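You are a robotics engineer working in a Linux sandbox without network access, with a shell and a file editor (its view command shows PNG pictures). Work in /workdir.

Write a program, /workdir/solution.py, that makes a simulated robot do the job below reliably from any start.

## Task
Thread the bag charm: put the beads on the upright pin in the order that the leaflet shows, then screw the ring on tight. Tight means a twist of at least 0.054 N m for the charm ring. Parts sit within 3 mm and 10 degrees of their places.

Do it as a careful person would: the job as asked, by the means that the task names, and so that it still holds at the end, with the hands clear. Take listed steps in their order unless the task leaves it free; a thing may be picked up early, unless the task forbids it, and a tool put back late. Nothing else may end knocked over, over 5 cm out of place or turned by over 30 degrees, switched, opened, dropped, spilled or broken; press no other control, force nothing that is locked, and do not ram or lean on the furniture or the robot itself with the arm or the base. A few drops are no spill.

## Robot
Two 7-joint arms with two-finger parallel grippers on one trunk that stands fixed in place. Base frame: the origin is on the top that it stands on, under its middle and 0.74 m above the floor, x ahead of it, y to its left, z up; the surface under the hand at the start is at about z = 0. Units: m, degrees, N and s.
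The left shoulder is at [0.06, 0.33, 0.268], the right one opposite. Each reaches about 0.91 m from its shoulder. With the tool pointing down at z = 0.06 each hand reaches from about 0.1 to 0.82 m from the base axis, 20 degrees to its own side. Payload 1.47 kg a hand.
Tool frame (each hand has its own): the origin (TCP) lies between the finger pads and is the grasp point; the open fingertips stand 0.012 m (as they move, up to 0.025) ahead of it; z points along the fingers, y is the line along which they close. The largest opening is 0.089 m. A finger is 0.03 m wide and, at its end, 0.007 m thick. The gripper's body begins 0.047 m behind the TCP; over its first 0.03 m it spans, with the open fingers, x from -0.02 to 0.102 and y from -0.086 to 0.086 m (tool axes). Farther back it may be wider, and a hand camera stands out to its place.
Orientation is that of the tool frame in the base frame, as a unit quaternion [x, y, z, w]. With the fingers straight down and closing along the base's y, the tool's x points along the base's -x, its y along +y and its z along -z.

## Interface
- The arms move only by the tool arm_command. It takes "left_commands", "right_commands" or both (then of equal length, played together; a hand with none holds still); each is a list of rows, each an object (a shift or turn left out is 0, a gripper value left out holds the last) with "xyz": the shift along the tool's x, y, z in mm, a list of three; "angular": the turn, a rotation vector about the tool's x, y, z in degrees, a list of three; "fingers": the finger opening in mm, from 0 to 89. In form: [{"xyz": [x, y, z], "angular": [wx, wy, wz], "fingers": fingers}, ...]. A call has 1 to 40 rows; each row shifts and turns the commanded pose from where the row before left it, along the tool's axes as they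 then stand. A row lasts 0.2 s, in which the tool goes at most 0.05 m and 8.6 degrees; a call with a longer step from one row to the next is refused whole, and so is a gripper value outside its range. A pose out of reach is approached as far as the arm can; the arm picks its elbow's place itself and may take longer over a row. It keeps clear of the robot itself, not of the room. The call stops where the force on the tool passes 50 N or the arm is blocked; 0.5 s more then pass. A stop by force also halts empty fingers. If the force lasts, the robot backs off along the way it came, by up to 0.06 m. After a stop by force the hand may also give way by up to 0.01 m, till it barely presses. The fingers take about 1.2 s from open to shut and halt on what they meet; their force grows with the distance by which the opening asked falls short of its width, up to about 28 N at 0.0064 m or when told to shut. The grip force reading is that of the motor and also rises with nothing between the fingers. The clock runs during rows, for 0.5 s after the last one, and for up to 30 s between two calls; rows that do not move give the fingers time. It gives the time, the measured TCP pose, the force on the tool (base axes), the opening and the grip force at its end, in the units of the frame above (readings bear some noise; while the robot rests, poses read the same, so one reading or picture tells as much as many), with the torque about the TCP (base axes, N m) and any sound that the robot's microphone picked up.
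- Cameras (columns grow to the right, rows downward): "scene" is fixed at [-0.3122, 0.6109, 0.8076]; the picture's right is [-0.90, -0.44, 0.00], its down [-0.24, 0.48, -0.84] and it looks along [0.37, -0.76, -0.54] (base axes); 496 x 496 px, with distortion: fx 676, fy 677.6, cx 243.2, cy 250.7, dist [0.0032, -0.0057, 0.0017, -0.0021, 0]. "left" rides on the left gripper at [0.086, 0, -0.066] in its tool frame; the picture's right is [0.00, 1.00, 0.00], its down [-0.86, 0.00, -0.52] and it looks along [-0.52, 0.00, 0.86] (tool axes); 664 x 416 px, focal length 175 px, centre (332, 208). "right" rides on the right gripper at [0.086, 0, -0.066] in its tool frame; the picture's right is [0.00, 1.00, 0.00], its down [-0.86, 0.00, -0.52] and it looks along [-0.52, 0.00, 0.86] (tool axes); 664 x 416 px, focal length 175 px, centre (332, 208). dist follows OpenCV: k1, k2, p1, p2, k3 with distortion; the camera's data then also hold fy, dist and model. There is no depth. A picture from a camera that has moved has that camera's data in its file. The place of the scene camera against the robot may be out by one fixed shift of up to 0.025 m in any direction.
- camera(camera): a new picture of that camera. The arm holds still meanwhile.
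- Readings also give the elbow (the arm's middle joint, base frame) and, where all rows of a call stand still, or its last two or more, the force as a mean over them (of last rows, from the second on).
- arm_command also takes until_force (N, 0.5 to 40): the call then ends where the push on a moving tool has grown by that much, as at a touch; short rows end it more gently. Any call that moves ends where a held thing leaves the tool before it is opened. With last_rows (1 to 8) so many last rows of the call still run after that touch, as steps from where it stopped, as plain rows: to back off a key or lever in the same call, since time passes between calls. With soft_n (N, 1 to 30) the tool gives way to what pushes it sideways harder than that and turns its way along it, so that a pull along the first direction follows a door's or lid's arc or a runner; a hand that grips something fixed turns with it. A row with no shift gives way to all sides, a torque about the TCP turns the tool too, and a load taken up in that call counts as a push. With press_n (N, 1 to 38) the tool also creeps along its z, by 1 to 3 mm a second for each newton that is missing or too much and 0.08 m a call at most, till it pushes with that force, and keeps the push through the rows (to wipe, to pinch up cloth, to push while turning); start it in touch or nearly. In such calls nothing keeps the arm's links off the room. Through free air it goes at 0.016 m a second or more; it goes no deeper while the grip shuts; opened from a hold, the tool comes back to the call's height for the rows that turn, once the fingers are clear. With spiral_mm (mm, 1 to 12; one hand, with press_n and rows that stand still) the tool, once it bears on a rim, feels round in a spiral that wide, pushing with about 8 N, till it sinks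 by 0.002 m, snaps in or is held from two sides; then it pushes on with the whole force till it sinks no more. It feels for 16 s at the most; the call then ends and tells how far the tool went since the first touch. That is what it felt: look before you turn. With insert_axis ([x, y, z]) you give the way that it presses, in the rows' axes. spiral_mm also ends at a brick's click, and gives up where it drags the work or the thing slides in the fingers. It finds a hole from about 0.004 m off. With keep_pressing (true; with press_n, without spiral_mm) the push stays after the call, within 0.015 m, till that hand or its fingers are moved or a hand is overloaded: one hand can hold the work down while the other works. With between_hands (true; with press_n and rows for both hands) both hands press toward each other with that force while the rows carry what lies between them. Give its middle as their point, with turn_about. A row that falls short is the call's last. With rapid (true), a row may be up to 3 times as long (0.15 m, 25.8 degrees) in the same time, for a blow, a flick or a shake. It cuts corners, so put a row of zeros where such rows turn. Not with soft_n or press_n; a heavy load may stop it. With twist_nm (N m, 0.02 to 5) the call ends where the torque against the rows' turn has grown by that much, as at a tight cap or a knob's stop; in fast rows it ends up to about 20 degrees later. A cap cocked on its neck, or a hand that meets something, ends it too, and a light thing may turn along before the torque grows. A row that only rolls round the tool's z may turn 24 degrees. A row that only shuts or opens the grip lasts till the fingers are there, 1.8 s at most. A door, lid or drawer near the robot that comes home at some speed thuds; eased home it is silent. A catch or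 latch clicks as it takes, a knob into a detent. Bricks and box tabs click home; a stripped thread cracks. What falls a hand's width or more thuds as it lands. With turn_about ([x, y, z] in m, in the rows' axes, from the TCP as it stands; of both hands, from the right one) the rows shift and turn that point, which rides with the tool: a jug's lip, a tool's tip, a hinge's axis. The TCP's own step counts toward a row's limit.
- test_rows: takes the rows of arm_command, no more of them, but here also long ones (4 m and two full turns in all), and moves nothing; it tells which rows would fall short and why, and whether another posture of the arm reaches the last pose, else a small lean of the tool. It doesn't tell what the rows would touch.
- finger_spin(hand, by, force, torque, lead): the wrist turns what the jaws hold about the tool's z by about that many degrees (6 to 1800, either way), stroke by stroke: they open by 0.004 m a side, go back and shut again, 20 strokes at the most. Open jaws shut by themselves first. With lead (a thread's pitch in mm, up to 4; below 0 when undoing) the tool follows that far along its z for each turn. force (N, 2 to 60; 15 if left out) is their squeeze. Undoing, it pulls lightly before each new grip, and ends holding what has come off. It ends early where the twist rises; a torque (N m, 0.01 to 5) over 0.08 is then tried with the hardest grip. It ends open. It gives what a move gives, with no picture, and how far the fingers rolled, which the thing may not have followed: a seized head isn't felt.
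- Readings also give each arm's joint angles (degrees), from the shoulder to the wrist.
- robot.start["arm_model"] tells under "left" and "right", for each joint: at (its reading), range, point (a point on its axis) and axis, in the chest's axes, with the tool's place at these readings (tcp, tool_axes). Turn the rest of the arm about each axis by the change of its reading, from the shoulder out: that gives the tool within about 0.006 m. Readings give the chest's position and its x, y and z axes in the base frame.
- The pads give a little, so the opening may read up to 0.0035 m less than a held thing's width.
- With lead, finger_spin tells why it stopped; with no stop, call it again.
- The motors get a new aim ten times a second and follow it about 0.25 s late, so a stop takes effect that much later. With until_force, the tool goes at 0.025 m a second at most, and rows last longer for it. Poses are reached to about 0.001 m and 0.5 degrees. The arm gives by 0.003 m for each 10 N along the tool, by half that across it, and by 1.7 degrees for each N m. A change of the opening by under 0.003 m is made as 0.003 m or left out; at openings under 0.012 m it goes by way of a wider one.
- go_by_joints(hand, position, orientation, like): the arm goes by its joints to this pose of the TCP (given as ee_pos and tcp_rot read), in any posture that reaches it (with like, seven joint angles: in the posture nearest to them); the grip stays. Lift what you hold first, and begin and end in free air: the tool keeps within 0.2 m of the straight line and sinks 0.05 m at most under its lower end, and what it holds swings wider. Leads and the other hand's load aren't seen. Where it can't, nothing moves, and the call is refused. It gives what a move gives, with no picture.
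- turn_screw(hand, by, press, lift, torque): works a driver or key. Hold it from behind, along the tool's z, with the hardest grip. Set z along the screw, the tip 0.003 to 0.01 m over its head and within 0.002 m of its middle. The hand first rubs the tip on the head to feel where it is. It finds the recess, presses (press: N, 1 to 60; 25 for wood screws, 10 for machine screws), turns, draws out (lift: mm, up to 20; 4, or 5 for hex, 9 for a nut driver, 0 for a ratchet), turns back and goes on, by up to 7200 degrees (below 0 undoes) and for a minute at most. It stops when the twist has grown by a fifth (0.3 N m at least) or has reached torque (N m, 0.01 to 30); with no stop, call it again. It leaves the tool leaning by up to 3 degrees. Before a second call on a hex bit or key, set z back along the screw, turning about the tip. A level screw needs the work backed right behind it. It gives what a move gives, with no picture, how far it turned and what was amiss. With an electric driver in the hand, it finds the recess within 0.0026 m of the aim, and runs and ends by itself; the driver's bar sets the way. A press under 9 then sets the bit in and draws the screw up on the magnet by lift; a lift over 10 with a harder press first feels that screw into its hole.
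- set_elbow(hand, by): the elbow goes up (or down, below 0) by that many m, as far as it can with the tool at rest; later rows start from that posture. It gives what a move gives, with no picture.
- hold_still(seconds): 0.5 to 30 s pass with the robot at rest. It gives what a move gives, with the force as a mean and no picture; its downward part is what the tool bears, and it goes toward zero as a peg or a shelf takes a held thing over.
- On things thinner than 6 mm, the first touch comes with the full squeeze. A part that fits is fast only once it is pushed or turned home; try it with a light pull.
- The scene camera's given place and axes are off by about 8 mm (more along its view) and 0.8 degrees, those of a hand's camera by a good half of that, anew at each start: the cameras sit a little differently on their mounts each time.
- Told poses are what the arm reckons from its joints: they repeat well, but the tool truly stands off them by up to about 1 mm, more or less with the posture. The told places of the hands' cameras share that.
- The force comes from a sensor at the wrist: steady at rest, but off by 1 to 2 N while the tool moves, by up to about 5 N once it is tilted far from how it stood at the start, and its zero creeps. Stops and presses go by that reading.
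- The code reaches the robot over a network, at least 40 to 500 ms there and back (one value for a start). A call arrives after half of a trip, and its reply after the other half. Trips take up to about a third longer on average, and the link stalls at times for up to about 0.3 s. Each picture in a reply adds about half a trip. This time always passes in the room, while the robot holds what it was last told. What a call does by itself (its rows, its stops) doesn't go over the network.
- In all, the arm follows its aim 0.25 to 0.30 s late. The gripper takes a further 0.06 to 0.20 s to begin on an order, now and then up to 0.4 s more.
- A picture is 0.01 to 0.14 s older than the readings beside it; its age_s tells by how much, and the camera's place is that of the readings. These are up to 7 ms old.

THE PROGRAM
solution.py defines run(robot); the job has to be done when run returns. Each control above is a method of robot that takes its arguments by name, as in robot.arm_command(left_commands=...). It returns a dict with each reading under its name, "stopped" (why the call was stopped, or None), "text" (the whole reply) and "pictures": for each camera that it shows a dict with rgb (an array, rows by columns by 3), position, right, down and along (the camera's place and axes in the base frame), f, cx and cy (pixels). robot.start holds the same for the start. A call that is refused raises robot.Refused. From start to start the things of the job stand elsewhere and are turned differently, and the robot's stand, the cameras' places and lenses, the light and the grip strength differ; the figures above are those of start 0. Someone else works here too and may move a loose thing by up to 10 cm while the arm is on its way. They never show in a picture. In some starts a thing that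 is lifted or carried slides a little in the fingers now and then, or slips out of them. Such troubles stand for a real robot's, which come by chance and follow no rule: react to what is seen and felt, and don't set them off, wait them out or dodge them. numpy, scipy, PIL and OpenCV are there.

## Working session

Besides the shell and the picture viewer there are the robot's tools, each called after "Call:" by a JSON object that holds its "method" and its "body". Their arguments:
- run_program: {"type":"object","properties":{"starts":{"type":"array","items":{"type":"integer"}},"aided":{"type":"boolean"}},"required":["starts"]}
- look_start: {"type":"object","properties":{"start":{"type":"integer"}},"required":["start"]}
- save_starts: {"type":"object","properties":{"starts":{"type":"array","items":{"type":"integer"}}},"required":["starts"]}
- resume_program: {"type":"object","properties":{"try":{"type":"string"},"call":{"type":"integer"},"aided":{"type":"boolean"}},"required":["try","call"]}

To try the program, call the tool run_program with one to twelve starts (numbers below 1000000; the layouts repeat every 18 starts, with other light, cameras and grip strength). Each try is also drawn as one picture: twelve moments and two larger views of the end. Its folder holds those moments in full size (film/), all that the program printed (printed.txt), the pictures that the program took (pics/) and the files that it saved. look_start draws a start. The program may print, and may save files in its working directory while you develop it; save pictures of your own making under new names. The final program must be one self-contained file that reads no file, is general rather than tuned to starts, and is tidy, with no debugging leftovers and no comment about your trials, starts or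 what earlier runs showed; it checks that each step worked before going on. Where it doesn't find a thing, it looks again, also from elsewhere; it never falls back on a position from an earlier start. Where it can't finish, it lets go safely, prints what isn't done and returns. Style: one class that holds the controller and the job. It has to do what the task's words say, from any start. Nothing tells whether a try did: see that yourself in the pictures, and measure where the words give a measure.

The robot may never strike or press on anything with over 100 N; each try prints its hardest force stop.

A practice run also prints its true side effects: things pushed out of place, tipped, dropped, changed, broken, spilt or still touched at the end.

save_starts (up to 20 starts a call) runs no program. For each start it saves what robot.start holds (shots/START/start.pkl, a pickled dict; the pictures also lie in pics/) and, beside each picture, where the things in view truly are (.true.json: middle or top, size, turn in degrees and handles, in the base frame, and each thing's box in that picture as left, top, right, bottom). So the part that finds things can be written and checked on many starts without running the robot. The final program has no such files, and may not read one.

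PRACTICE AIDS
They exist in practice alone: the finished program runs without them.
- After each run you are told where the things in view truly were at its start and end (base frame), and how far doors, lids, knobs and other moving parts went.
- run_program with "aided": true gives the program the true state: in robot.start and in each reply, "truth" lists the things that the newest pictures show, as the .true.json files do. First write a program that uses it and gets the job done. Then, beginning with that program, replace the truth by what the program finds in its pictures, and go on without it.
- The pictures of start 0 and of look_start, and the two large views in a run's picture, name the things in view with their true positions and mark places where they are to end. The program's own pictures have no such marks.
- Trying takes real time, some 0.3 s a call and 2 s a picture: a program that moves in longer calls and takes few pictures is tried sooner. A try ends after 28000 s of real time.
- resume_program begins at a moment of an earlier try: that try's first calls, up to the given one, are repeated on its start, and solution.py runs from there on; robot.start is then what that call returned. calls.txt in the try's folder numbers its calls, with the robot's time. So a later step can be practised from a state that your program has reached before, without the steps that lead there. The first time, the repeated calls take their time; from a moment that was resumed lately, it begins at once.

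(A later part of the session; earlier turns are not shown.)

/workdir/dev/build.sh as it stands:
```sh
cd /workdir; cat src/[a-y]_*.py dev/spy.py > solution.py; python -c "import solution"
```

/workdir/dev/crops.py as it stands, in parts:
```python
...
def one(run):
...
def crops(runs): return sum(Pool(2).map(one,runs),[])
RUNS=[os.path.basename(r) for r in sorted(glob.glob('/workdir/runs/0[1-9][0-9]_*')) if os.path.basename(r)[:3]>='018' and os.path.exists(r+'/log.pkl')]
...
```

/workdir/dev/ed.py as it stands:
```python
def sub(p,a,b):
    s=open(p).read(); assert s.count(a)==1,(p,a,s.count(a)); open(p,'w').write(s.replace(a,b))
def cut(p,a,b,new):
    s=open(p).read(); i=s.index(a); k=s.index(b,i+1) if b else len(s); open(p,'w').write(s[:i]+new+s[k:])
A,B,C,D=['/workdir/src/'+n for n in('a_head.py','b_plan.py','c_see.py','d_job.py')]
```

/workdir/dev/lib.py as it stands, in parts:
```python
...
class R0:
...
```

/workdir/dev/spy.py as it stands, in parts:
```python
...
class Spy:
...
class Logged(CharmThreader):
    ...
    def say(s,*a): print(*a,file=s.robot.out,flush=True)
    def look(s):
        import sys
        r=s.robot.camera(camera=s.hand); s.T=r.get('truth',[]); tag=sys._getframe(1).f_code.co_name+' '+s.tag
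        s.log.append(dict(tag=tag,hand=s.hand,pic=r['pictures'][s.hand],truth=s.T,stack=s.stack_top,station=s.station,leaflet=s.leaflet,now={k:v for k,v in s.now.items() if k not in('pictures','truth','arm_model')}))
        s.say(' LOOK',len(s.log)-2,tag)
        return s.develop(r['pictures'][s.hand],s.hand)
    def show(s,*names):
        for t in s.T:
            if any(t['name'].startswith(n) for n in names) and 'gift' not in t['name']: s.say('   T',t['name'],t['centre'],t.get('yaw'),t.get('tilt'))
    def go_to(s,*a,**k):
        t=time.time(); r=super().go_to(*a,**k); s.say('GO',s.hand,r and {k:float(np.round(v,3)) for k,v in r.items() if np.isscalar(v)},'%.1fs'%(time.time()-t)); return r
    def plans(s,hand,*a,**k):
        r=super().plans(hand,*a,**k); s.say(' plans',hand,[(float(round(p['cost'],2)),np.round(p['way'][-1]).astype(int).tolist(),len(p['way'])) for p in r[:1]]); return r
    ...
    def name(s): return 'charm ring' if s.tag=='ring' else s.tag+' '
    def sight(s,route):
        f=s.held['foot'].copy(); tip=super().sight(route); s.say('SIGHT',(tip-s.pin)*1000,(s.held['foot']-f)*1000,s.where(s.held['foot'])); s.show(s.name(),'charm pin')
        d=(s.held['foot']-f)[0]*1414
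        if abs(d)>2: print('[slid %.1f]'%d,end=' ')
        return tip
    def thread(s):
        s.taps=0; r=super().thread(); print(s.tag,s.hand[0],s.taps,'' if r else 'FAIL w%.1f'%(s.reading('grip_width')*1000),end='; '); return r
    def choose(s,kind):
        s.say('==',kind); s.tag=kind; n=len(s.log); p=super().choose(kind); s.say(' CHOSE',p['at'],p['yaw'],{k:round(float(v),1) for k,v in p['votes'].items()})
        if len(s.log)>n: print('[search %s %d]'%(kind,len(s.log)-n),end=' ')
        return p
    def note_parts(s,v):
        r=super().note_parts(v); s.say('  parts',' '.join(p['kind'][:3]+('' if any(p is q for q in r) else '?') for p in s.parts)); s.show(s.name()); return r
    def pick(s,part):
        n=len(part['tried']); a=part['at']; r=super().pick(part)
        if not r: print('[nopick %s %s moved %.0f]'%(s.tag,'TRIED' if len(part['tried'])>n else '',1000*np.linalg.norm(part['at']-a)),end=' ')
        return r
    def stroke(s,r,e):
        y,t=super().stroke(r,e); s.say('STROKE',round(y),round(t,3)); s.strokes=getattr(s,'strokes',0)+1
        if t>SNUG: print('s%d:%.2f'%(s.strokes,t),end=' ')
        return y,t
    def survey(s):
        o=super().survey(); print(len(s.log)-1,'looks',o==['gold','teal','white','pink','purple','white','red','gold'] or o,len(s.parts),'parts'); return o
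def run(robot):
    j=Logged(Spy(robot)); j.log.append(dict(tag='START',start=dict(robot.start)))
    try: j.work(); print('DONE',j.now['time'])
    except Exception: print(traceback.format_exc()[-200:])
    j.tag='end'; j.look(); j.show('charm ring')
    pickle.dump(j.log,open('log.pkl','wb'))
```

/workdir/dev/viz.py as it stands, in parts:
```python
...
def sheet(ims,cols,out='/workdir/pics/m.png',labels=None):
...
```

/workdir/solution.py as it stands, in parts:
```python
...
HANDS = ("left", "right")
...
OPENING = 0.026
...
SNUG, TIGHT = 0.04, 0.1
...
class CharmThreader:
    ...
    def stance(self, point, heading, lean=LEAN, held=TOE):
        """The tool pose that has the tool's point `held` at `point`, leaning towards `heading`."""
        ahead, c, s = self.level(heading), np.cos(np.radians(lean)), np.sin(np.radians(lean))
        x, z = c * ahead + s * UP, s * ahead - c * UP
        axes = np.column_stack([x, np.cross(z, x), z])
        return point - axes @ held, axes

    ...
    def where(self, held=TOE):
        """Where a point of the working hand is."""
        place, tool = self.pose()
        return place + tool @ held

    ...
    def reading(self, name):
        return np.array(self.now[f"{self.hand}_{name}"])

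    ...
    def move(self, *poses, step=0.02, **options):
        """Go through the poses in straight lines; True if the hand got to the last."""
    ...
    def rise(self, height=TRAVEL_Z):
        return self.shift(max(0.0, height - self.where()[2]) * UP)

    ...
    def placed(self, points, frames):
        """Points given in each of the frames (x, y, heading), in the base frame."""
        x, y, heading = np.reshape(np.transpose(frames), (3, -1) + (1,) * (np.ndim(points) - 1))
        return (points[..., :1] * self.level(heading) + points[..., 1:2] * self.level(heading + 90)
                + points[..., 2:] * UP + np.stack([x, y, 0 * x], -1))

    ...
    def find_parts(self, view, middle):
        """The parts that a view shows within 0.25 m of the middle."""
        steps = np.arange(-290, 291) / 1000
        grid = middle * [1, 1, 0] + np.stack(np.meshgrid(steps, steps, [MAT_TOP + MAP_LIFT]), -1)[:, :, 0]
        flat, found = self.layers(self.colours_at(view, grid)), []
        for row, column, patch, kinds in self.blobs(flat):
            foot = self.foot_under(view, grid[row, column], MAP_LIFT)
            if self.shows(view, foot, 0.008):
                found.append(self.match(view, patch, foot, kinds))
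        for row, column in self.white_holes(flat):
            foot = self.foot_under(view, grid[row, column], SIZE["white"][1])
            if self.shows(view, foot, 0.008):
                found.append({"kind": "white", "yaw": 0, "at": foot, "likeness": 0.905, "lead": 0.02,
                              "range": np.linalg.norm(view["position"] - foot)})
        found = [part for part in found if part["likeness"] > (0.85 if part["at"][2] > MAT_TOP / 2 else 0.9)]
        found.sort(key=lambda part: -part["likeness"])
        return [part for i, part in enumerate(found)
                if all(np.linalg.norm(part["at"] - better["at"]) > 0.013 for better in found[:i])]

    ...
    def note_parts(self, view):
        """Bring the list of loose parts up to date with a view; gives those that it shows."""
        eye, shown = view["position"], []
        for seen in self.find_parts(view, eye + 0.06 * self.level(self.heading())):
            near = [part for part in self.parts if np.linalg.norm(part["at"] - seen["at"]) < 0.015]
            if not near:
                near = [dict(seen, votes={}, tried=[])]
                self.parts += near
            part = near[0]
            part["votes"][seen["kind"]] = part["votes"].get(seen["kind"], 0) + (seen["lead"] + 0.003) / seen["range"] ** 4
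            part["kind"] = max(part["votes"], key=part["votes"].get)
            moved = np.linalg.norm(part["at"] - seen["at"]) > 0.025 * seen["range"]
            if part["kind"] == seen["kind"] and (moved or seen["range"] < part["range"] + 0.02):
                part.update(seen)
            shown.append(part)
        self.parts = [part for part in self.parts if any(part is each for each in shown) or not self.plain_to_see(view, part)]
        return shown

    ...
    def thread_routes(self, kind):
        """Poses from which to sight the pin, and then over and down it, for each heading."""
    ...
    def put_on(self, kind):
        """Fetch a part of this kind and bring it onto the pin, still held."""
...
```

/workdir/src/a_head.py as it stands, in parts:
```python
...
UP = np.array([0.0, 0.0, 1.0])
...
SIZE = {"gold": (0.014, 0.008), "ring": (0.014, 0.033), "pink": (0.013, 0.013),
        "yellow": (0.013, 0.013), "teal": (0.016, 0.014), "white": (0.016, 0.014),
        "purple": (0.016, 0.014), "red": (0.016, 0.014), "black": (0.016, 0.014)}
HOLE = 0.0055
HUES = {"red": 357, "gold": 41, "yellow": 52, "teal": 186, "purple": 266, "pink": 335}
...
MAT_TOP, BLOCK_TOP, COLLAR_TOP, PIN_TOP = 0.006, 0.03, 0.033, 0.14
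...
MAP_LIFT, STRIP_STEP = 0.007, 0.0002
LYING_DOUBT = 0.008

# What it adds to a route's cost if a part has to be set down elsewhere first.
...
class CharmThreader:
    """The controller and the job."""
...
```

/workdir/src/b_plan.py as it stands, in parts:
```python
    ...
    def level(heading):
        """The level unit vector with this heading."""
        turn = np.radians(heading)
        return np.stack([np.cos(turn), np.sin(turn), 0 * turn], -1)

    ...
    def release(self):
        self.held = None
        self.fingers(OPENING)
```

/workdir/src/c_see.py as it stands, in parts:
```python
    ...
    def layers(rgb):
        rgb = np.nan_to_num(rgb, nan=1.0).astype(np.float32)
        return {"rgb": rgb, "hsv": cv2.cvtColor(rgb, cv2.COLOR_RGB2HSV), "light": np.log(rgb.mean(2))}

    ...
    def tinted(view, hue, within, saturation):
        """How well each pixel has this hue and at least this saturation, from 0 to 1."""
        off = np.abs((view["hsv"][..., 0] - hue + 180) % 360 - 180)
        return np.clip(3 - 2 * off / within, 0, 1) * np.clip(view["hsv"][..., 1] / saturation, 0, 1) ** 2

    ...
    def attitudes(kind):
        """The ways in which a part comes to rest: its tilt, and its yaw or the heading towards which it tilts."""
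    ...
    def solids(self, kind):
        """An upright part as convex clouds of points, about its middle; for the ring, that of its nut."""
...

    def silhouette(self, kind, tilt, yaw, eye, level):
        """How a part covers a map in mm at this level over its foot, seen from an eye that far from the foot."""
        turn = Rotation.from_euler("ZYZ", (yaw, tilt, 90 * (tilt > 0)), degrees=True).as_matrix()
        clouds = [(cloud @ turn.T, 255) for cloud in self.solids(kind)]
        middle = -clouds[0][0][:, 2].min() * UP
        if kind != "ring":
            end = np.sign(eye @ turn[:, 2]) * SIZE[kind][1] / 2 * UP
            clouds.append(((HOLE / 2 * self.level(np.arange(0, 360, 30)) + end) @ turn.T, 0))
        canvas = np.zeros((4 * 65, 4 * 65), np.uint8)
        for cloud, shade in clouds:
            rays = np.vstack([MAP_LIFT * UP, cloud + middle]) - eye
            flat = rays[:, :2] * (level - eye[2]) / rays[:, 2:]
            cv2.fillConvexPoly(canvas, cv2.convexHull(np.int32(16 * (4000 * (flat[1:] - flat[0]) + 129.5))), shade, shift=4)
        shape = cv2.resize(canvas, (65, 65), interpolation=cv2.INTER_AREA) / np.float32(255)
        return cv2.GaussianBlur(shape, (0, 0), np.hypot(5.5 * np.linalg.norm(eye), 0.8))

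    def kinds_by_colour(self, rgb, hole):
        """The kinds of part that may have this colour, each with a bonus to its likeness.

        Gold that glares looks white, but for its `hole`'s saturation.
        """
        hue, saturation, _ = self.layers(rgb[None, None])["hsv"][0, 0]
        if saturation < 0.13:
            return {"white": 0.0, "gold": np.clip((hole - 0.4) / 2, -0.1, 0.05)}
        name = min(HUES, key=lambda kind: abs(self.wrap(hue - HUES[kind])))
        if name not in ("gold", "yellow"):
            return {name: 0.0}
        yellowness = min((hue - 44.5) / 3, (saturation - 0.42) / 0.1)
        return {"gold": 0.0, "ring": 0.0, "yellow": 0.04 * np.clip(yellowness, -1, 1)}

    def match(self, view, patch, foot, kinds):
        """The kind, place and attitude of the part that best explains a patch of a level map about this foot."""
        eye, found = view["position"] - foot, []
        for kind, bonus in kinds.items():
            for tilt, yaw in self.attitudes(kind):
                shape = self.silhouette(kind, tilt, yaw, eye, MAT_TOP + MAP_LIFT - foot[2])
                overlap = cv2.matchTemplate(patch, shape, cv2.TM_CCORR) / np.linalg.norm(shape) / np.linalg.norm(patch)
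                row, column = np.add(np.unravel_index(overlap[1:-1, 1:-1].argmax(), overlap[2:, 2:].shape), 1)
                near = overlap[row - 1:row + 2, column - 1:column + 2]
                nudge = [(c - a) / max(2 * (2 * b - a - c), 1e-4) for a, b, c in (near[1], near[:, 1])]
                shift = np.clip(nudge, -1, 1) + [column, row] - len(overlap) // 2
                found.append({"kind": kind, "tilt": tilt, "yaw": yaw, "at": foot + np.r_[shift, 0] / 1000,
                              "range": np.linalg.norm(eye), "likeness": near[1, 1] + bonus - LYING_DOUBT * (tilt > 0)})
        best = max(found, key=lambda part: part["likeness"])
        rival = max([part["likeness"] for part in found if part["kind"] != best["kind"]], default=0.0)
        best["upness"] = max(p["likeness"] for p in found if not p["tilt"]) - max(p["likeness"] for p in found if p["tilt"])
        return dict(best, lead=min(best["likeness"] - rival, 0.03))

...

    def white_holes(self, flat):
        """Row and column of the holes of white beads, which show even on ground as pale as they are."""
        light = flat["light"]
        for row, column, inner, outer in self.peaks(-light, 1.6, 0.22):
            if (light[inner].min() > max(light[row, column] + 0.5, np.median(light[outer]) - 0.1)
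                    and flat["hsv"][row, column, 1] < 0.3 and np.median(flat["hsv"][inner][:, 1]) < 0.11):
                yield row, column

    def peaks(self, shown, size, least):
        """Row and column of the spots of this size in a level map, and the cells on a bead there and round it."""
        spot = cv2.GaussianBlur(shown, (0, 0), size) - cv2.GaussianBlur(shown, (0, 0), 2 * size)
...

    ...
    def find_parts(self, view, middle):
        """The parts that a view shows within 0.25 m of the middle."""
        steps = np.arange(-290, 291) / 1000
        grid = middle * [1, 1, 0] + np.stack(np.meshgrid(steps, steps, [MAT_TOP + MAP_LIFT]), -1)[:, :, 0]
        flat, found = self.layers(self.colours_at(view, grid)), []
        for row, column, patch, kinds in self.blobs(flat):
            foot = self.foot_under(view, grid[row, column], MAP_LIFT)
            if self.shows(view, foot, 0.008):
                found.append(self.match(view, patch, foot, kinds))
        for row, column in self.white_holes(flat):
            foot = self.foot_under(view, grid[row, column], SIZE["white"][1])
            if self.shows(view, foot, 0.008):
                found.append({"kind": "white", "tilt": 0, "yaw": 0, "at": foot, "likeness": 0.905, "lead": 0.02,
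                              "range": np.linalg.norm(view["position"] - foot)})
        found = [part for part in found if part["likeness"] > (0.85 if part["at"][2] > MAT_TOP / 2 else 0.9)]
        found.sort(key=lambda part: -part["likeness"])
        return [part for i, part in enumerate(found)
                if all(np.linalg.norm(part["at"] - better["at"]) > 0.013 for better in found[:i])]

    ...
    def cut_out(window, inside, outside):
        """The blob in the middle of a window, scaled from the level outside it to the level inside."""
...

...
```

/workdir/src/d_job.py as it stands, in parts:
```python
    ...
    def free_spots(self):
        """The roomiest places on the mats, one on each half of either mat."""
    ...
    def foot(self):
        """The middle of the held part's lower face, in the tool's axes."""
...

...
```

View /workdir/pics/m.png

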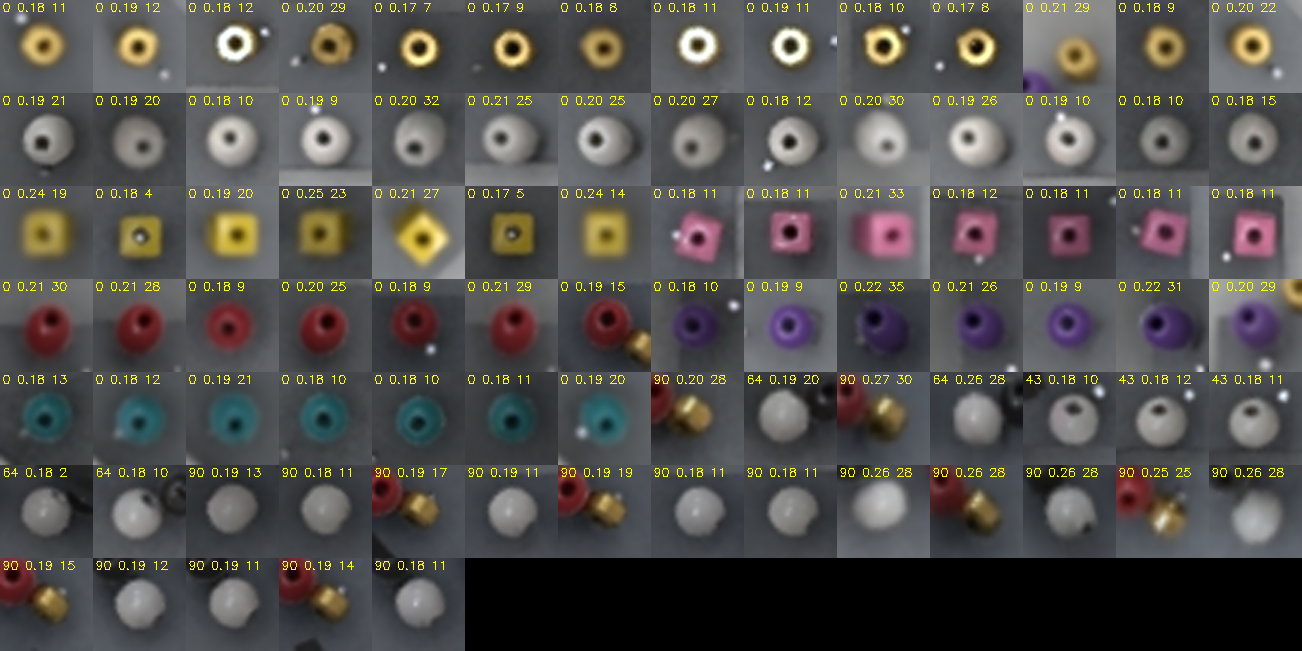

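```bash
cd /workdir && cat > /tmp/e3.py <<'EOF'
exec(open('dev/ed.py').read())
sub(A,"HOLE = 0.0055","HOLE = 0.0045")
cut(C,"    def silhouette(","    def kinds_by_colour",'''    def silhouette(self, kind, tilt, yaw, eye, level):
        """How a part and its hole cover a map in mm at this level over its foot, seen from an eye that far from it."""
        turn = Rotation.from_euler("ZYZ", (yaw, tilt, 90 * (tilt > 0)), degrees=True).as_matrix()
        clouds = [(cloud @ turn.T, (255, 0)) for cloud in self.solids(kind)]
        middle = -clouds[0][0][:, 2].min() * UP
        if kind != "ring":
            end = np.sign(eye @ turn[:, 2]) * SIZE[kind][1] / 2 * UP
            clouds.append(((HOLE / 2 * self.level(np.arange(0, 360, 30)) + end) @ turn.T, (0, 255)))
        canvas = np.zeros((4 * 65, 4 * 65, 2), np.uint8)
        for cloud, shades in clouds:
            rays = np.vstack([MAP_LIFT * UP, cloud + middle]) - eye
            flat = rays[:, :2] * (level - eye[2]) / rays[:, 2:]
            outline = cv2.convexHull(np.int32(16 * (4000 * (flat[1:] - flat[0]) + 129.5)))
            cv2.fillConvexPoly(canvas, outline, shades, shift=4)
        shapes = cv2.resize(canvas, (65, 65), interpolation=cv2.INTER_AREA) / np.float32(255)
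        return cv2.split(cv2.GaussianBlur(shapes, (0, 0), np.hypot(5.5 * np.linalg.norm(eye), 0.8)))

''')
cut(C,"    def match(","    def white_holes",'''    def match(self, view, patch, pits, foot, kinds):
        """The kind, place and attitude of the part that best explains a blob and its dark pits about this foot."""
        eye, found = view["position"] - foot, []
        pits = np.minimum(pits / max(pits[35:46, 35:46].max(), 0.15), 1) - 0.2
        for kind, bonus in kinds.items():
            for tilt, yaw in self.attitudes(kind):
                shape, hole = self.silhouette(kind, tilt, yaw, eye, MAT_TOP + MAP_LIFT - foot[2])
                overlap = (cv2.matchTemplate(patch, shape, cv2.TM_CCORR) / np.linalg.norm(shape) / np.linalg.norm(patch)
                           + HOLE_WEIGHT * cv2.matchTemplate(pits, hole, cv2.TM_CCORR))
                row, column = np.add(np.unravel_index(overlap[1:-1, 1:-1].argmax(), overlap[2:, 2:].shape), 1)
                near = overlap[row - 1:row + 2, column - 1:column + 2]
                nudge = [(c - a) / max(2 * (2 * b - a - c), 1e-4) for a, b, c in (near[1], near[:, 1])]
                shift = np.clip(nudge, -1, 1) + [column, row] - len(overlap) // 2
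                found.append({"kind": kind, "tilt": tilt, "yaw": yaw, "at": foot + np.r_[shift, 0] / 1000,
                              "range": np.linalg.norm(eye), "likeness": near[1, 1] + bonus - LYING_DOUBT * (tilt > 0)})
        best = max(found, key=lambda part: part["likeness"])
        rival = max([part["likeness"] for part in found if part["kind"] != best["kind"]], default=0.0)
        best["upness"] = max(p["likeness"] for p in found if not p["tilt"]) - max(p["likeness"] for p in found if p["tilt"])
        return dict(best, lead=min(best["likeness"] - rival, 0.03))

    def blobs(self, flat):
        """The bead-sized blobs in a level map: row, column, the blob cut out, its pits and the kinds that it may be."""
        light, saturation = flat["light"], flat["hsv"][..., 1]
        pale, dark = light - 3 * np.maximum(saturation - 0.12, 0), -light - saturation
        pits = cv2.morphologyEx(light, cv2.MORPH_BLACKHAT, cv2.getStructuringElement(cv2.MORPH_ELLIPSE, (9, 9)))
        maps = [(light, 0.08, 90), (pale, 0.15, 75), (dark, 0.2, 90)]
        maps += [(self.tinted(flat, hue, within, 0.12) * np.sqrt(np.ptp(flat["rgb"], axis=2) / 60), 0.25, 55)
                 for hue, within in ((48, 22), (186, 25), (266, 25), (346, 20))]
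        for shown, least, closed in maps:
            for row, column, inner, outer in self.peaks(shown, 4, least / 2):
                inside, outside = np.percentile(shown[inner], 30), np.percentile(shown[outer], closed)
                if inside - outside > least:
                    hole = saturation[row - 3:row + 4, column - 3:column + 4].max()
                    kinds = {"black": 0.0} if shown is dark else self.kinds_by_colour(np.median(flat["rgb"][inner], 0), hole)
                    window = np.s_[row - 40:row + 41, column - 40:column + 41]
                    yield row, column, self.cut_out(shown[window], inside, outside), pits[window], kinds

''')
sub(C,"for row, column, patch, kinds in self.blobs(flat):","for row, column, patch, pits, kinds in self.blobs(flat):")
sub(C,"self.match(view, patch, foot, kinds)","self.match(view, patch, pits, foot, kinds)")
sub(A,"LYING_DOUBT = 0.008\n","LYING_DOUBT, HOLE_WEIGHT = 0.008, 0.004\n")
EOF
python /tmp/e3.py; cat > dev/cropeval.py <<'EOF'
__name__='x'
exec(open('/workdir/dev/crops.py').read())
__name__='__main__'
from collections import Counter
j=CharmThreader(R0(1))
def ev(c):
    flat=j.layers(c['rgb']); f=[]; v={'position':c['eye']}
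    for row,col,patch,pits,kinds in j.blobs(flat):
        if np.hypot(row-60,col-60)>9: continue
        p=c['foot']*[1,1,0]+[(col-60)/1000,(row-60)/1000,MAT_TOP+MAP_LIFT]; ray=p-c['eye']; foot=p+ray*(c['foot'][2]+MAP_LIFT-p[2])/ray[2]-MAP_LIFT*UP
        f.append(j.match(v,patch,pits,foot,kinds))
    return max(f,key=lambda p:p['likeness'],default=None)
for a in sys.argv[1:]: exec(a)
C=[c for r in RUNS for c in one(r) if c['kind']!='black']
R=Pool(2).map(ev,C); bad=[]
for lo,hi in((0,0.23),(0.23,0.3),(0.3,0.42)):
    print('range',hi); cnt=Counter()
    for k in SIZE:
        a=[];l=[]
        for c,p in zip(C,R):
            if c['kind']!=k or not lo<c['range']<=hi: continue
            lab=None
            if p is None: lab='miss '+k
            elif p['kind']!=k: lab=k[:3]+'>'+p['kind'][:3]
            elif c['tq']<10:
                a.append((p['likeness'],p['upness'],p['lead'],np.linalg.norm((p['at']-c['at'])[:2])*1e3))
                if p['tilt']: lab='T '+k
            else:
                l.append(p['upness'])
                if abs(p['tilt']-c['tq'])>10: lab='%s%d>%d'%(k[:2],c['tq'],p['tilt'])
            if lab: cnt[lab]+=1; bad.append((c,lab))
        a=np.array(a)
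        if len(a): print('  %-6s n%3d like %.2f/%.2f up %.3f/%.3f lead %.3f/%.3f err %.1f/%.1f'%(k,len(a),*[f(a[:,i]) for i in range(3) for f in(np.min,np.median)],np.median(a[:,3]),a[:,3].max()),'lying n%d up %.3f/%.3f'%(len(l),np.median(l),max(l)) if l else '')
    print(' ',dict(cnt))
if bad: sheet([cv2.resize(np.nan_to_num(c['rgb'][45:76,45:76])*1.1,None,fx=3,fy=3,interpolation=cv2.INTER_CUBIC) for c,_ in bad[:56]],14,labels=[b for _,b in bad])
EOF
export OMP_NUM_THREADS=1 OPENBLAS_NUM_THREADS=1; time python dev/cropeval.py
```

```text
range 0.23
  gold   n 45 like 0.90/0.99 up 0.004/0.041 lead 0.025/0.030 err 0.7/2.2 lying n5 up -0.118/-0.075
  ring   n 39 like 0.96/0.98 up 0.022/0.101 lead 0.022/0.030 err 0.7/1.4 
  pink   n 21 like 0.96/0.99 up -0.001/0.010 lead 0.030/0.030 err 0.7/1.8 
  yellow n 34 like 1.01/1.03 up -0.005/0.012 lead 0.030/0.030 err 0.6/1.9 
  teal   n 20 like 0.98/0.99 up 0.012/0.022 lead 0.030/0.030 err 0.7/1.6 
  white  n 75 like 0.24/0.98 up -0.010/0.034 lead 0.016/0.030 err 0.7/3.4 lying n14 up -0.053/-0.043
  purple n 46 like 0.99/1.00 up 0.006/0.016 lead 0.030/0.030 err 0.7/2.0 
  red    n 52 like 0.99/1.00 up 0.008/0.018 lead 0.030/0.030 err 1.0/2.6 
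  {'T pink': 1, 'T yellow': 2, 'miss white': 3, 'T white': 2, 'wh64>90': 1, 'wh90>66': 2}
range 0.3
  gold   n 17 like 0.93/0.96 up -0.031/0.020 lead 0.030/0.030 err 2.8/6.2 lying n4 up -0.077/-0.065
  ring   n 39 like 0.95/0.98 up 0.015/0.109 lead 0.030/0.030 err 0.9/2.7 
  pink   n 13 like 0.97/0.98 up -0.009/0.006 lead 0.030/0.030 err 0.6/1.5 
  yellow n 38 like 1.00/1.03 up -0.020/0.006 lead 0.026/0.030 err 0.7/2.7 
  white  n 37 like 0.89/0.97 up -0.017/0.009 lead 0.014/0.030 err 0.9/2.0 lying n5 up -0.036/0.023
  purple n  2 like 1.00/1.00 up 0.024/0.024 lead 0.030/0.030 err 1.9/2.0 
  red    n  6 like 0.99/0.99 up 0.003/0.012 lead 0.030/0.030 err 1.2/2.9 
  {'T gold': 1, 'T pink': 2, 'T yellow': 12, 'T white': 10, 'wh43>0': 1, 'wh90>66': 2}
range 0.42
  gold   n 29 like 0.97/0.99 up -0.008/0.020 lead 0.030/0.030 err 1.7/4.9 lying n3 up -0.062/-0.047
  ring   n 18 like 0.96/0.99 up 0.044/0.063 lead 0.009/0.030 err 1.6/4.1 
  pink   n 12 like 0.96/0.98 up -0.008/0.001 lead 0.030/0.030 err 1.8/2.6 
  yellow n 14 like 1.00/1.02 up -0.005/0.006 lead 0.018/0.030 err 1.6/2.8 
  teal   n 12 like 0.98/0.99 up -0.018/0.006 lead 0.030/0.030 err 1.7/3.0 
  white  n 30 like 0.92/0.97 up -0.016/0.009 lead 0.030/0.030 err 1.7/5.3 lying n3 up -0.030/-0.015
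  purple n 17 like 0.98/0.99 up -0.016/0.012 lead 0.030/0.030 err 1.7/3.9 
  red    n 22 like 0.99/1.00 up -0.012/0.010 lead 0.030/0.030 err 2.0/3.8 
  {'gol>whi': 1, 'T gold': 3, 'T pink': 4, 'T yellow': 1, 'T teal': 3, 'T white': 11, 'wh90>66': 1, 'T purple': 3, 'T red': 5}
real	1m41.240s
user	3m17.176s
sys	0m0.628s
```

```bash
cd /workdir && export OMP_NUM_THREADS=1 OPENBLAS_NUM_THREADS=1; sed -i 's/@ turn.T, (0, 255)))/@ turn.T, (110, 255)))/' src/c_see.py; time python dev/cropeval.py "HOLE_WEIGHT=0.007" "LYING_DOUBT=0.004"
```

```text
range 0.23
  gold   n 45 like 0.91/1.01 up 0.018/0.053 lead 0.019/0.030 err 0.7/2.2 lying n5 up -0.100/-0.070
  ring   n 39 like 0.96/0.98 up 0.015/0.091 lead 0.012/0.030 err 0.7/1.4 
  pink   n 21 like 0.98/1.01 up 0.016/0.026 lead 0.030/0.030 err 0.8/1.8 
  yellow n 34 like 1.03/1.05 up 0.007/0.028 lead 0.030/0.030 err 0.6/1.8 
  teal   n 20 like 1.00/1.01 up 0.026/0.036 lead 0.030/0.030 err 0.7/1.5 
  white  n 75 like 0.24/0.98 up -0.007/0.035 lead 0.022/0.030 err 0.7/3.5 lying n14 up -0.043/-0.039
  purple n 46 like 1.00/1.01 up 0.014/0.030 lead 0.030/0.030 err 0.8/2.1 
  red    n 52 like 1.00/1.02 up 0.019/0.033 lead 0.030/0.030 err 1.0/2.6 
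  {'miss white': 3, 'T white': 2, 'wh64>90': 1, 'wh90>66': 4}
range 0.3
  gold   n 17 like 0.93/0.98 up -0.018/0.027 lead 0.030/0.030 err 3.0/6.1 lying n4 up -0.077/-0.064
  ring   n 39 like 0.95/0.98 up 0.011/0.097 lead 0.004/0.030 err 0.9/2.7 
  pink   n 13 like 0.97/1.00 up 0.002/0.019 lead 0.030/0.030 err 0.6/1.5 
  yellow n 38 like 1.02/1.04 up -0.023/0.020 lead 0.028/0.030 err 0.7/2.7 
  white  n 37 like 0.89/0.98 up -0.024/0.014 lead 0.015/0.030 err 0.9/2.0 lying n5 up -0.036/0.015
  purple n  2 like 1.01/1.01 up 0.032/0.034 lead 0.030/0.030 err 2.0/2.1 
  red    n  6 like 1.00/1.01 up 0.014/0.022 lead 0.030/0.030 err 1.4/2.8 
  {'T gold': 1, 'T yellow': 12, 'T white': 5, 'wh43>0': 1, 'wh90>66': 2}
range 0.42
  gold   n 29 like 0.98/1.00 up -0.005/0.026 lead 0.030/0.030 err 1.7/4.7 lying n3 up -0.066/-0.052
  ring   n 18 like 0.96/0.99 up 0.038/0.057 lead 0.001/0.030 err 1.6/4.1 
  pink   n 12 like 0.96/0.99 up -0.006/0.006 lead 0.030/0.030 err 1.7/2.5 
  yellow n 14 like 1.01/1.03 up -0.005/0.013 lead 0.023/0.030 err 1.6/2.7 
  teal   n 12 like 0.99/1.00 up -0.029/0.007 lead 0.030/0.030 err 1.6/2.9 
  white  n 30 like 0.93/0.97 up -0.013/0.011 lead 0.030/0.030 err 1.7/4.3 lying n3 up -0.033/-0.030
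  purple n 17 like 0.99/1.00 up -0.037/0.012 lead 0.030/0.030 err 1.8/4.0 
  red    n 22 like 1.00/1.01 up -0.026/0.007 lead 0.030/0.030 err 1.9/3.8 
  {'gol>whi': 1, 'T gold': 2, 'T pink': 2, 'T yellow': 1, 'T teal': 3, 'T white': 7, 'wh90>66': 1, 'T purple': 5, 'T red': 7}
real	1m38.083s
user	3m3.612s
sys	0m0.647s
```

View /workdir/pics/m.png

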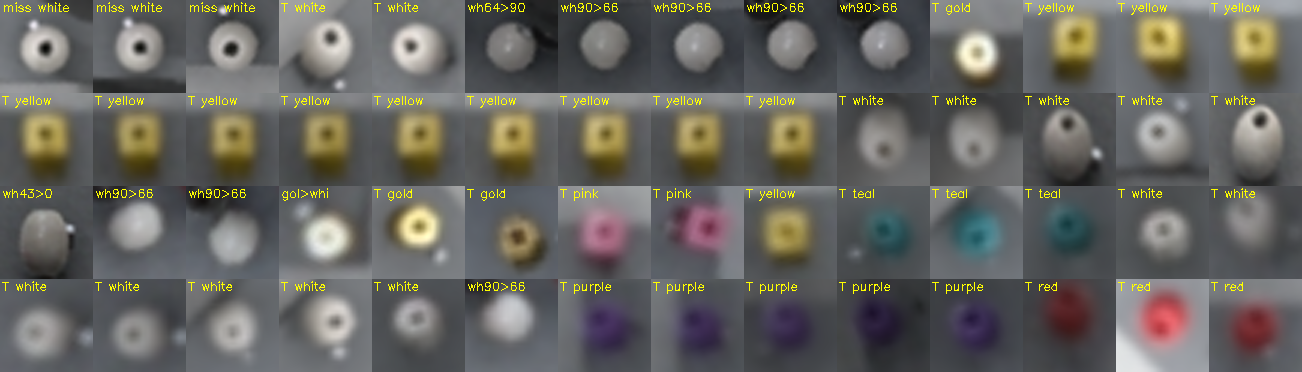

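```bash
cd /workdir && cat > /tmp/e4.py <<'EOF'
exec(open('dev/ed.py').read())
sub(A,"LYING_DOUBT, HOLE_WEIGHT = 0.008, 0.004\n","CLOSE_RANGE, HOLE_WEIGHT = 0.23, 0.007\n")
sub(C,'''        """The kind, place and attitude of the part that best explains a blob and its dark pits about this foot."""
        eye, found = view["position"] - foot, []
''','''        """The kind, place and attitude of the part that best explains a blob and its dark pits about this foot.

        A slanting view counts as a far one, and in a far one a part must lie very plainly to count as lying.
        """
        eye, found = view["position"] - foot, []
        distance = eye @ eye / eye[2]
        doubt = np.interp(distance, (CLOSE_RANGE - 0.03, CLOSE_RANGE + 0.03), (0.012, 0.045))
''')
sub(C,'''"range": np.linalg.norm(eye), "likeness": near[1, 1] + bonus - LYING_DOUBT * (tilt > 0)})''','''"range": distance, "likeness": near[1, 1] + bonus - doubt * (tilt > 0)})''')
sub(C,'''        found = [part for part in found if part["likeness"] > (0.85 if part["at"][2] > MAT_TOP / 2 else 0.9)]''',
'''        found = [part for part in found if part["likeness"] > (0.85 if part["at"][2] > MAT_TOP / 2 else 0.9)
                 and np.linalg.norm((part["at"] - self.pin)[:2]) > 0.011]''')
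sub(D,'''(moved or seen["range"] < part["range"] + 0.02)''','''(moved or seen["range"] < part["range"] + 0.02)''')
s=open('dev/spy.py').read()
i=s.index("    def sight(s,route)")
s=s[:i]+'''    def sight(s,route):
        f=s.foot.copy(); tip=super().sight(route); s.say('SIGHT',(tip-s.pin)*1000,(s.foot-f)*1000,s.where(s.foot)); s.show(s.name(),'charm pin')
        d=(s.foot-f)[0]*1414
        if abs(d)>2: print('[slid %.1f]'%d,end=' ')
        return tip
    def take_in(s,r):
        try: return super().take_in(r)
        except InterruptedError:
            import sys; f=[x.name for x in traceback.extract_stack() if x.name in('pick','put_down','thread','sight','caught','lower_bead','swing')]
            print('[SLIP %s %s w%.1f]'%(s.held['kind'],'/'.join(dict.fromkeys(f)),s.reading('grip_width')*1e3),end=' '); s.say('SLIP'); raise
    def thread(s):
        s.taps=0; r=super().thread(); print(s.tag,s.hand[0],s.taps,'' if r else 'FAIL w%.1f'%(s.reading('grip_width')*1000),end='; '); return r
    def meet_on_pin(s,k):
        r=super().meet_on_pin(k); s.say('MEET',r); return r
    def choose(s,kind):
        s.say('==',kind); s.tag=kind; n=len(s.log); p=super().choose(kind); s.say(' CHOSE',p['at'],p['tilt'],p['yaw'],{k:round(float(v),1) for k,v in p['votes'].items()})
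        if len(s.log)>n: print('[search %s %d]'%(kind,len(s.log)-n),end=' ')
        return p
    def note_parts(s,v):
        r=super().note_parts(v); s.say('  parts',' '.join(p['kind'][:3]+('' if any(p is q for q in r) else '?')+('/%d:%d'%(p['tilt'],p['yaw']) if p['tilt'] else '') for p in s.parts)); s.show(s.name()); return r
    def tt(s,part):
        T=[t for t in s.T if ('bead' in t['name'] or 'charm ring' in t['name']) and np.linalg.norm((t['centre']-part['at'])[:2])<0.02]
        return '%d'%min(T,key=lambda t:np.linalg.norm((t['centre']-part['at'])[:2])).get('tilt',0) if T else '?'
    def pick(s,part,**k):
        n=len(part['tried']); a=part['at']; r=super().pick(part,**k); t='t%d/%s'%(part['tilt'],s.tt(part))
        if not r: print('[no %s%s m%.0f %s]'%(part['kind'],' TRIED' if len(part['tried'])>n else '',1000*np.linalg.norm(part['at']-a),t),end=' ')
        elif not s.held['ready'] or k: print('[move %s l%d %s]'%(part['kind'],s.held['lean'],t),end=' ')
        return r
    def stroke(s,r,e):
        y,t=super().stroke(r,e); s.say('STROKE',round(y),round(t,3)); s.strokes=getattr(s,'strokes',0)+1
        if t>SNUG: print('s%d:%.2f'%(s.strokes,t),end=' ')
        return y,t
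    def survey(s):
        o=super().survey(); print(len(s.log)-1,'looks',o==['gold','teal','white','pink','purple','white','red','gold'] or o,len(s.parts),'parts'); return o
Job=Logged
def run(robot):
    j=Job(Spy(robot)); j.log.append(dict(tag='START',start=dict(robot.start))); t=time.time()
    try: j.work(); print('DONE',j.now['time'],'wall %.0f cpu %.0f'%(time.time()-t,time.process_time()))
    except Exception: print(traceback.format_exc()[-400:])
    j.tag='end'; j.held=None; j.look(); j.show('charm ring')
    pickle.dump(j.log,open('log.pkl','wb'))
'''
open('dev/spy.py','w').write(s)
open('dev/drops.py','w').write('''
class Dropper(Logged):
    def work(s):
        s.survey(); b=s.station[1]>0
        s.drops=dict(DROPS[int(b)]); s.needed=[k for k in ['gold','teal','white','pink','purple','white','red','gold','ring'] if k in s.drops]
        s.threaders=[hand for hand in HANDS if s.plans(hand,s.thread_routes("white"),OPENING)]
        while s.needed:
            try: s.put_on(s.needed[0])
            except RuntimeError as e: print(e)
            s.needed.pop(0); s.rise(); print()
            pickle.dump(s.log,open('log.pkl','wb'))
    def thread(s):
        d=s.drops.pop(s.held['kind'],None)
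        if d is None: return super().thread()
        spots=list(s.free_spots()) if d[0]=='mat' else s.placed(np.array(d[0],float),s.station)[0]
        routes=[{'cost':abs(l-d[1])/10,'poses':[s.stance(p+z*UP,h,l) for z in (0.2,0.025)]} for p in spots for h in range(0,360,20) for l in (d[1],d[1]+12)]
        r=s.go_to([s.hand],routes,OPENING)
        if r is None: print('[nodrop]'); return super().thread()
        s.move(r['poses'][1]); s.release(); print('[DROP]',end=' '); s.say('DROP'); s.shift(0.03*UP)
        raise InterruptedError
Job=Dropper
TABLE=[(x,y,0) for x in (-0.2,0.2) for y in (0,-0.04)]
DROPS=[{'teal':('mat',-20),'white':(TABLE,-20),'red':('mat',0),'ring':('mat',-10)},{'gold':('mat',-35),'pink':('mat',-25),'purple':(TABLE,-25),'ring':('mat',-10)}]
''')
EOF
python /tmp/e4.py; sh dev/build.sh; cat dev/drops.py >> solution.py; python -m pyflakes solution.py 2>/dev/null | head; python -c "import solution"
```

```text
(no output)
```

Call:
{"method": "run_program", "body": {"starts": [1,14], "aided": true}}

```text
start 1: the program ran to its end; ended at 37 s after 14 calls; force stops 0; side effects: none; picture: runs/021_start1/film.png
truly, at the start (base frame, m): gold flat bead middle [0.447, 0.186, 0.01], turned 63.0 degrees; teal round bead middle [0.633, 0.342, 0.013], turned 51.0 degrees; white round bead middle [0.398, 0.214, 0.013], turned 59.0 degrees; pink square bead middle [0.587, 0.468, 0.013], turned 44.0 degrees; purple round bead middle [0.486, 0.218, 0.013], turned 45.0 degrees; white round bead middle [0.603, 0.394, 0.013], turned 45.0 degrees; red round bead middle [0.398, 0.274, 0.013], turned 49.0 degrees; gold flat bead middle [0.65, 0.382, 0.01], turned 47.0 degrees; charm ring middle [0.56, 0.412, 0.022], turned 43.0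 degrees; bag charm leaflet middle [0.334, 0.491, 0.133], turned 40.0 degrees; charm pin middle [0.504, 0.33, 0.073], turned 45.0 degrees; nail buffer block middle [0.338, -0.083, 0.045], turned 45.0 degrees; black round bead middle [0.448, 0.245, 0.013], turned 45.0 degrees; pink polish bottle middle [0.288, -0.132, 0.035], turned 45.0 degrees; yellow square bead middle [0.624, 0.422, 0.013], turned 45.0 degrees
truly, at the end (base frame, m): gold flat bead middle [0.447, 0.186, 0.01], turned 63.0 degrees; teal round bead middle [0.633, 0.342, 0.013], turned 51.0 degrees; white round bead middle [0.398, 0.214, 0.013], turned 59.0 degrees; pink square bead middle [0.587, 0.468, 0.013], turned 44.0 degrees; purple round bead middle [0.486, 0.218, 0.013], turned 45.0 degrees; white round bead middle [0.603, 0.394, 0.013], turned 45.0 degrees; red round bead middle [0.398, 0.274, 0.013], turned 49.0 degrees; gold flat bead middle [0.65, 0.382, 0.01], turned 47.0 degrees; charm ring middle [0.56, 0.412, 0.022], turned 43.0 degrees; black round bead middle [0.448, 0.245, 0.013], turned 45.0 degrees; charm pin middle [0.504, 0.33, 0.073], turned 45.0 degrees; nail buffer block middle [0.338, -0.083, 0.045], turned 45.0 degrees; pink polish bottle middle [0.288, -0.132, 0.035], turned 45.0 degrees; bag charm leaflet middle [0.334, 0.491, 0.133], turned 40.0 degrees; yellow square bead middle [0.624, 0.422, 0.013], turned 45.0 degrees
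3 looks True 12 parts
 return _wrapit(obj, method, *args, **kwds)
    result = getattr(arr, method)(*args, **kwds)
numpy._core._exceptions._UFuncOutputCastingError: Cannot cast ufunc 'multiply' output from dtype('float64') to dtype('bool') with casting rule 'same_kind'

start 14: the program ran to its end; ended at 52 s after 20 calls; force stops 0; side effects: none; picture: runs/021_start14/film.png
truly, at the start (base frame, m): gold flat bead middle [0.2, -0.156, 0.01], turned -78.0 degrees; teal round bead middle [0.114, -0.395, 0.013], turned -99.0 degrees; white round bead middle [0.13, -0.154, 0.013], turned -123.0 degrees; pink square bead middle [0.205, -0.45, 0.013], turned -82.0 degrees; purple round bead middle [0.097, -0.188, 0.013], turned -91.0 degrees; white round bead middle [0.157, -0.39, 0.013], turned -86.0 degrees; red round bead middle [0.201, -0.197, 0.013], turned -78.0 degrees; charm ring middle [0.19, -0.384, 0.022], turned -100.0 degrees; bag charm leaflet middle [0.392, -0.224, 0.133], turned -81.0 degrees; pink gift box right front ear middle [0.047, -0.776, 0.002], turned to -0.0 degrees (shut 90.0, open 0.0); powder compact middle [0.086, -0.62, 0.009], turned -90.0 degrees; pink gift box wall top middle [0.156, -0.743, 0.002], turned to -0.0 degrees (shut 90.0, open 0.0); pink gift box inner wall middle [0.156, -0.713, 0.002], turned to -0.0 degrees (shut 90.0, open 0.0); pink gift box front wall middle [0.156, -0.774, 0.002], turned to -0.0 degrees (shut 90.0, open 0.0); pink gift box right side middle [0.047, -0.868, 0.002], turned to -0.0 degrees (shut 90.0, open 0.0); mascara carton middle [0.206, -0.62, 0.009], turned -87.0 degrees
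truly, at the end (base frame, m): gold flat bead middle [0.2, -0.156, 0.01], turned -78.0 degrees; teal round bead middle [0.114, -0.395, 0.013], turned -99.0 degrees; white round bead middle [0.13, -0.154, 0.013], turned -123.0 degrees; pink square bead middle [0.205, -0.45, 0.013], turned -82.0 degrees; purple round bead middle [0.097, -0.188, 0.013], turned -91.0 degrees; white round bead middle [0.157, -0.39, 0.013], turned -86.0 degrees; red round bead middle [0.201, -0.197, 0.013], turned -78.0 degrees; gold flat bead middle [0.126, -0.446, 0.01], turned -108.0 degrees; charm ring middle [0.19, -0.384, 0.022], turned -100.0 degrees; yellow square bead middle [0.156, -0.44, 0.013], turned -90.0 degrees; charm pin middle [0.176, -0.29, 0.073], turned -90.0 degrees; powder compact middle [0.086, -0.62, 0.009], turned -90.0 degrees; mascara carton middle [0.206, -0.62, 0.009], turned -87.0 degrees; black round bead middle [0.156, -0.19, 0.013], turned -90.0 degrees; pink gift box inner wall middle [0.156, -0.713, 0.002], turned to -0.0 degrees (shut 90.0, open 0.0); bag charm leaflet middle [0.392, -0.224, 0.133], turned -81.0 degrees
truly, parts that move: pink gift box right front ear turns from 90 (shut) to 0 (open) degrees: -0 at the start, -0 to -0 on the way, -0 at the end; pink gift box wall top turns from 90 (shut) to 0 (open) degrees: -0 at the start, -0 to -0 on the way, -0 at the end; pink gift box inner wall turns from 90 (shut) to 0 (open) degrees: -0 at the start, -0 to -0 on the way, -0 at the end; pink gift box front wall turns from 90 (shut) to 0 (open) degrees: -0 at the start, -0 to -0 on the way, -0 at the end; pink gift box right side turns from 90 (shut) to 0 (open) degrees: -0 at the start, -0 to -0 on the way, -0 at the end; pink gift box left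 front ear turns from 90 (shut) to 0 (open) degrees: -0 at the start, -0 to -0 on the way, -0 at the end
3 looks True 11 parts
 return _wrapit(obj, method, *args, **kwds)
    result = getattr(arr, method)(*args, **kwds)
numpy._core._exceptions._UFuncOutputCastingError: Cannot cast ufunc 'multiply' output from dtype('float64') to dtype('bool') with casting rule 'same_kind'
```

```bash
cd /workdir && sed -i 's/float(np.round(v,3))/round(float(v),3)/' dev/spy.py && sh dev/build.sh; cat dev/drops.py >> solution.py; rm -rf runs/021_*/log.pkl; grep parts runs/021_start1/trace.txt
```

```text
  parts yel red pin whi pur tea/66:200 gol rin whi
  parts yel? red pin? whi pur tea/66:200 gol rin? whi gol bla bla
  parts yel red pin whi? pur? tea gol rin whi gol? bla? bla?
```

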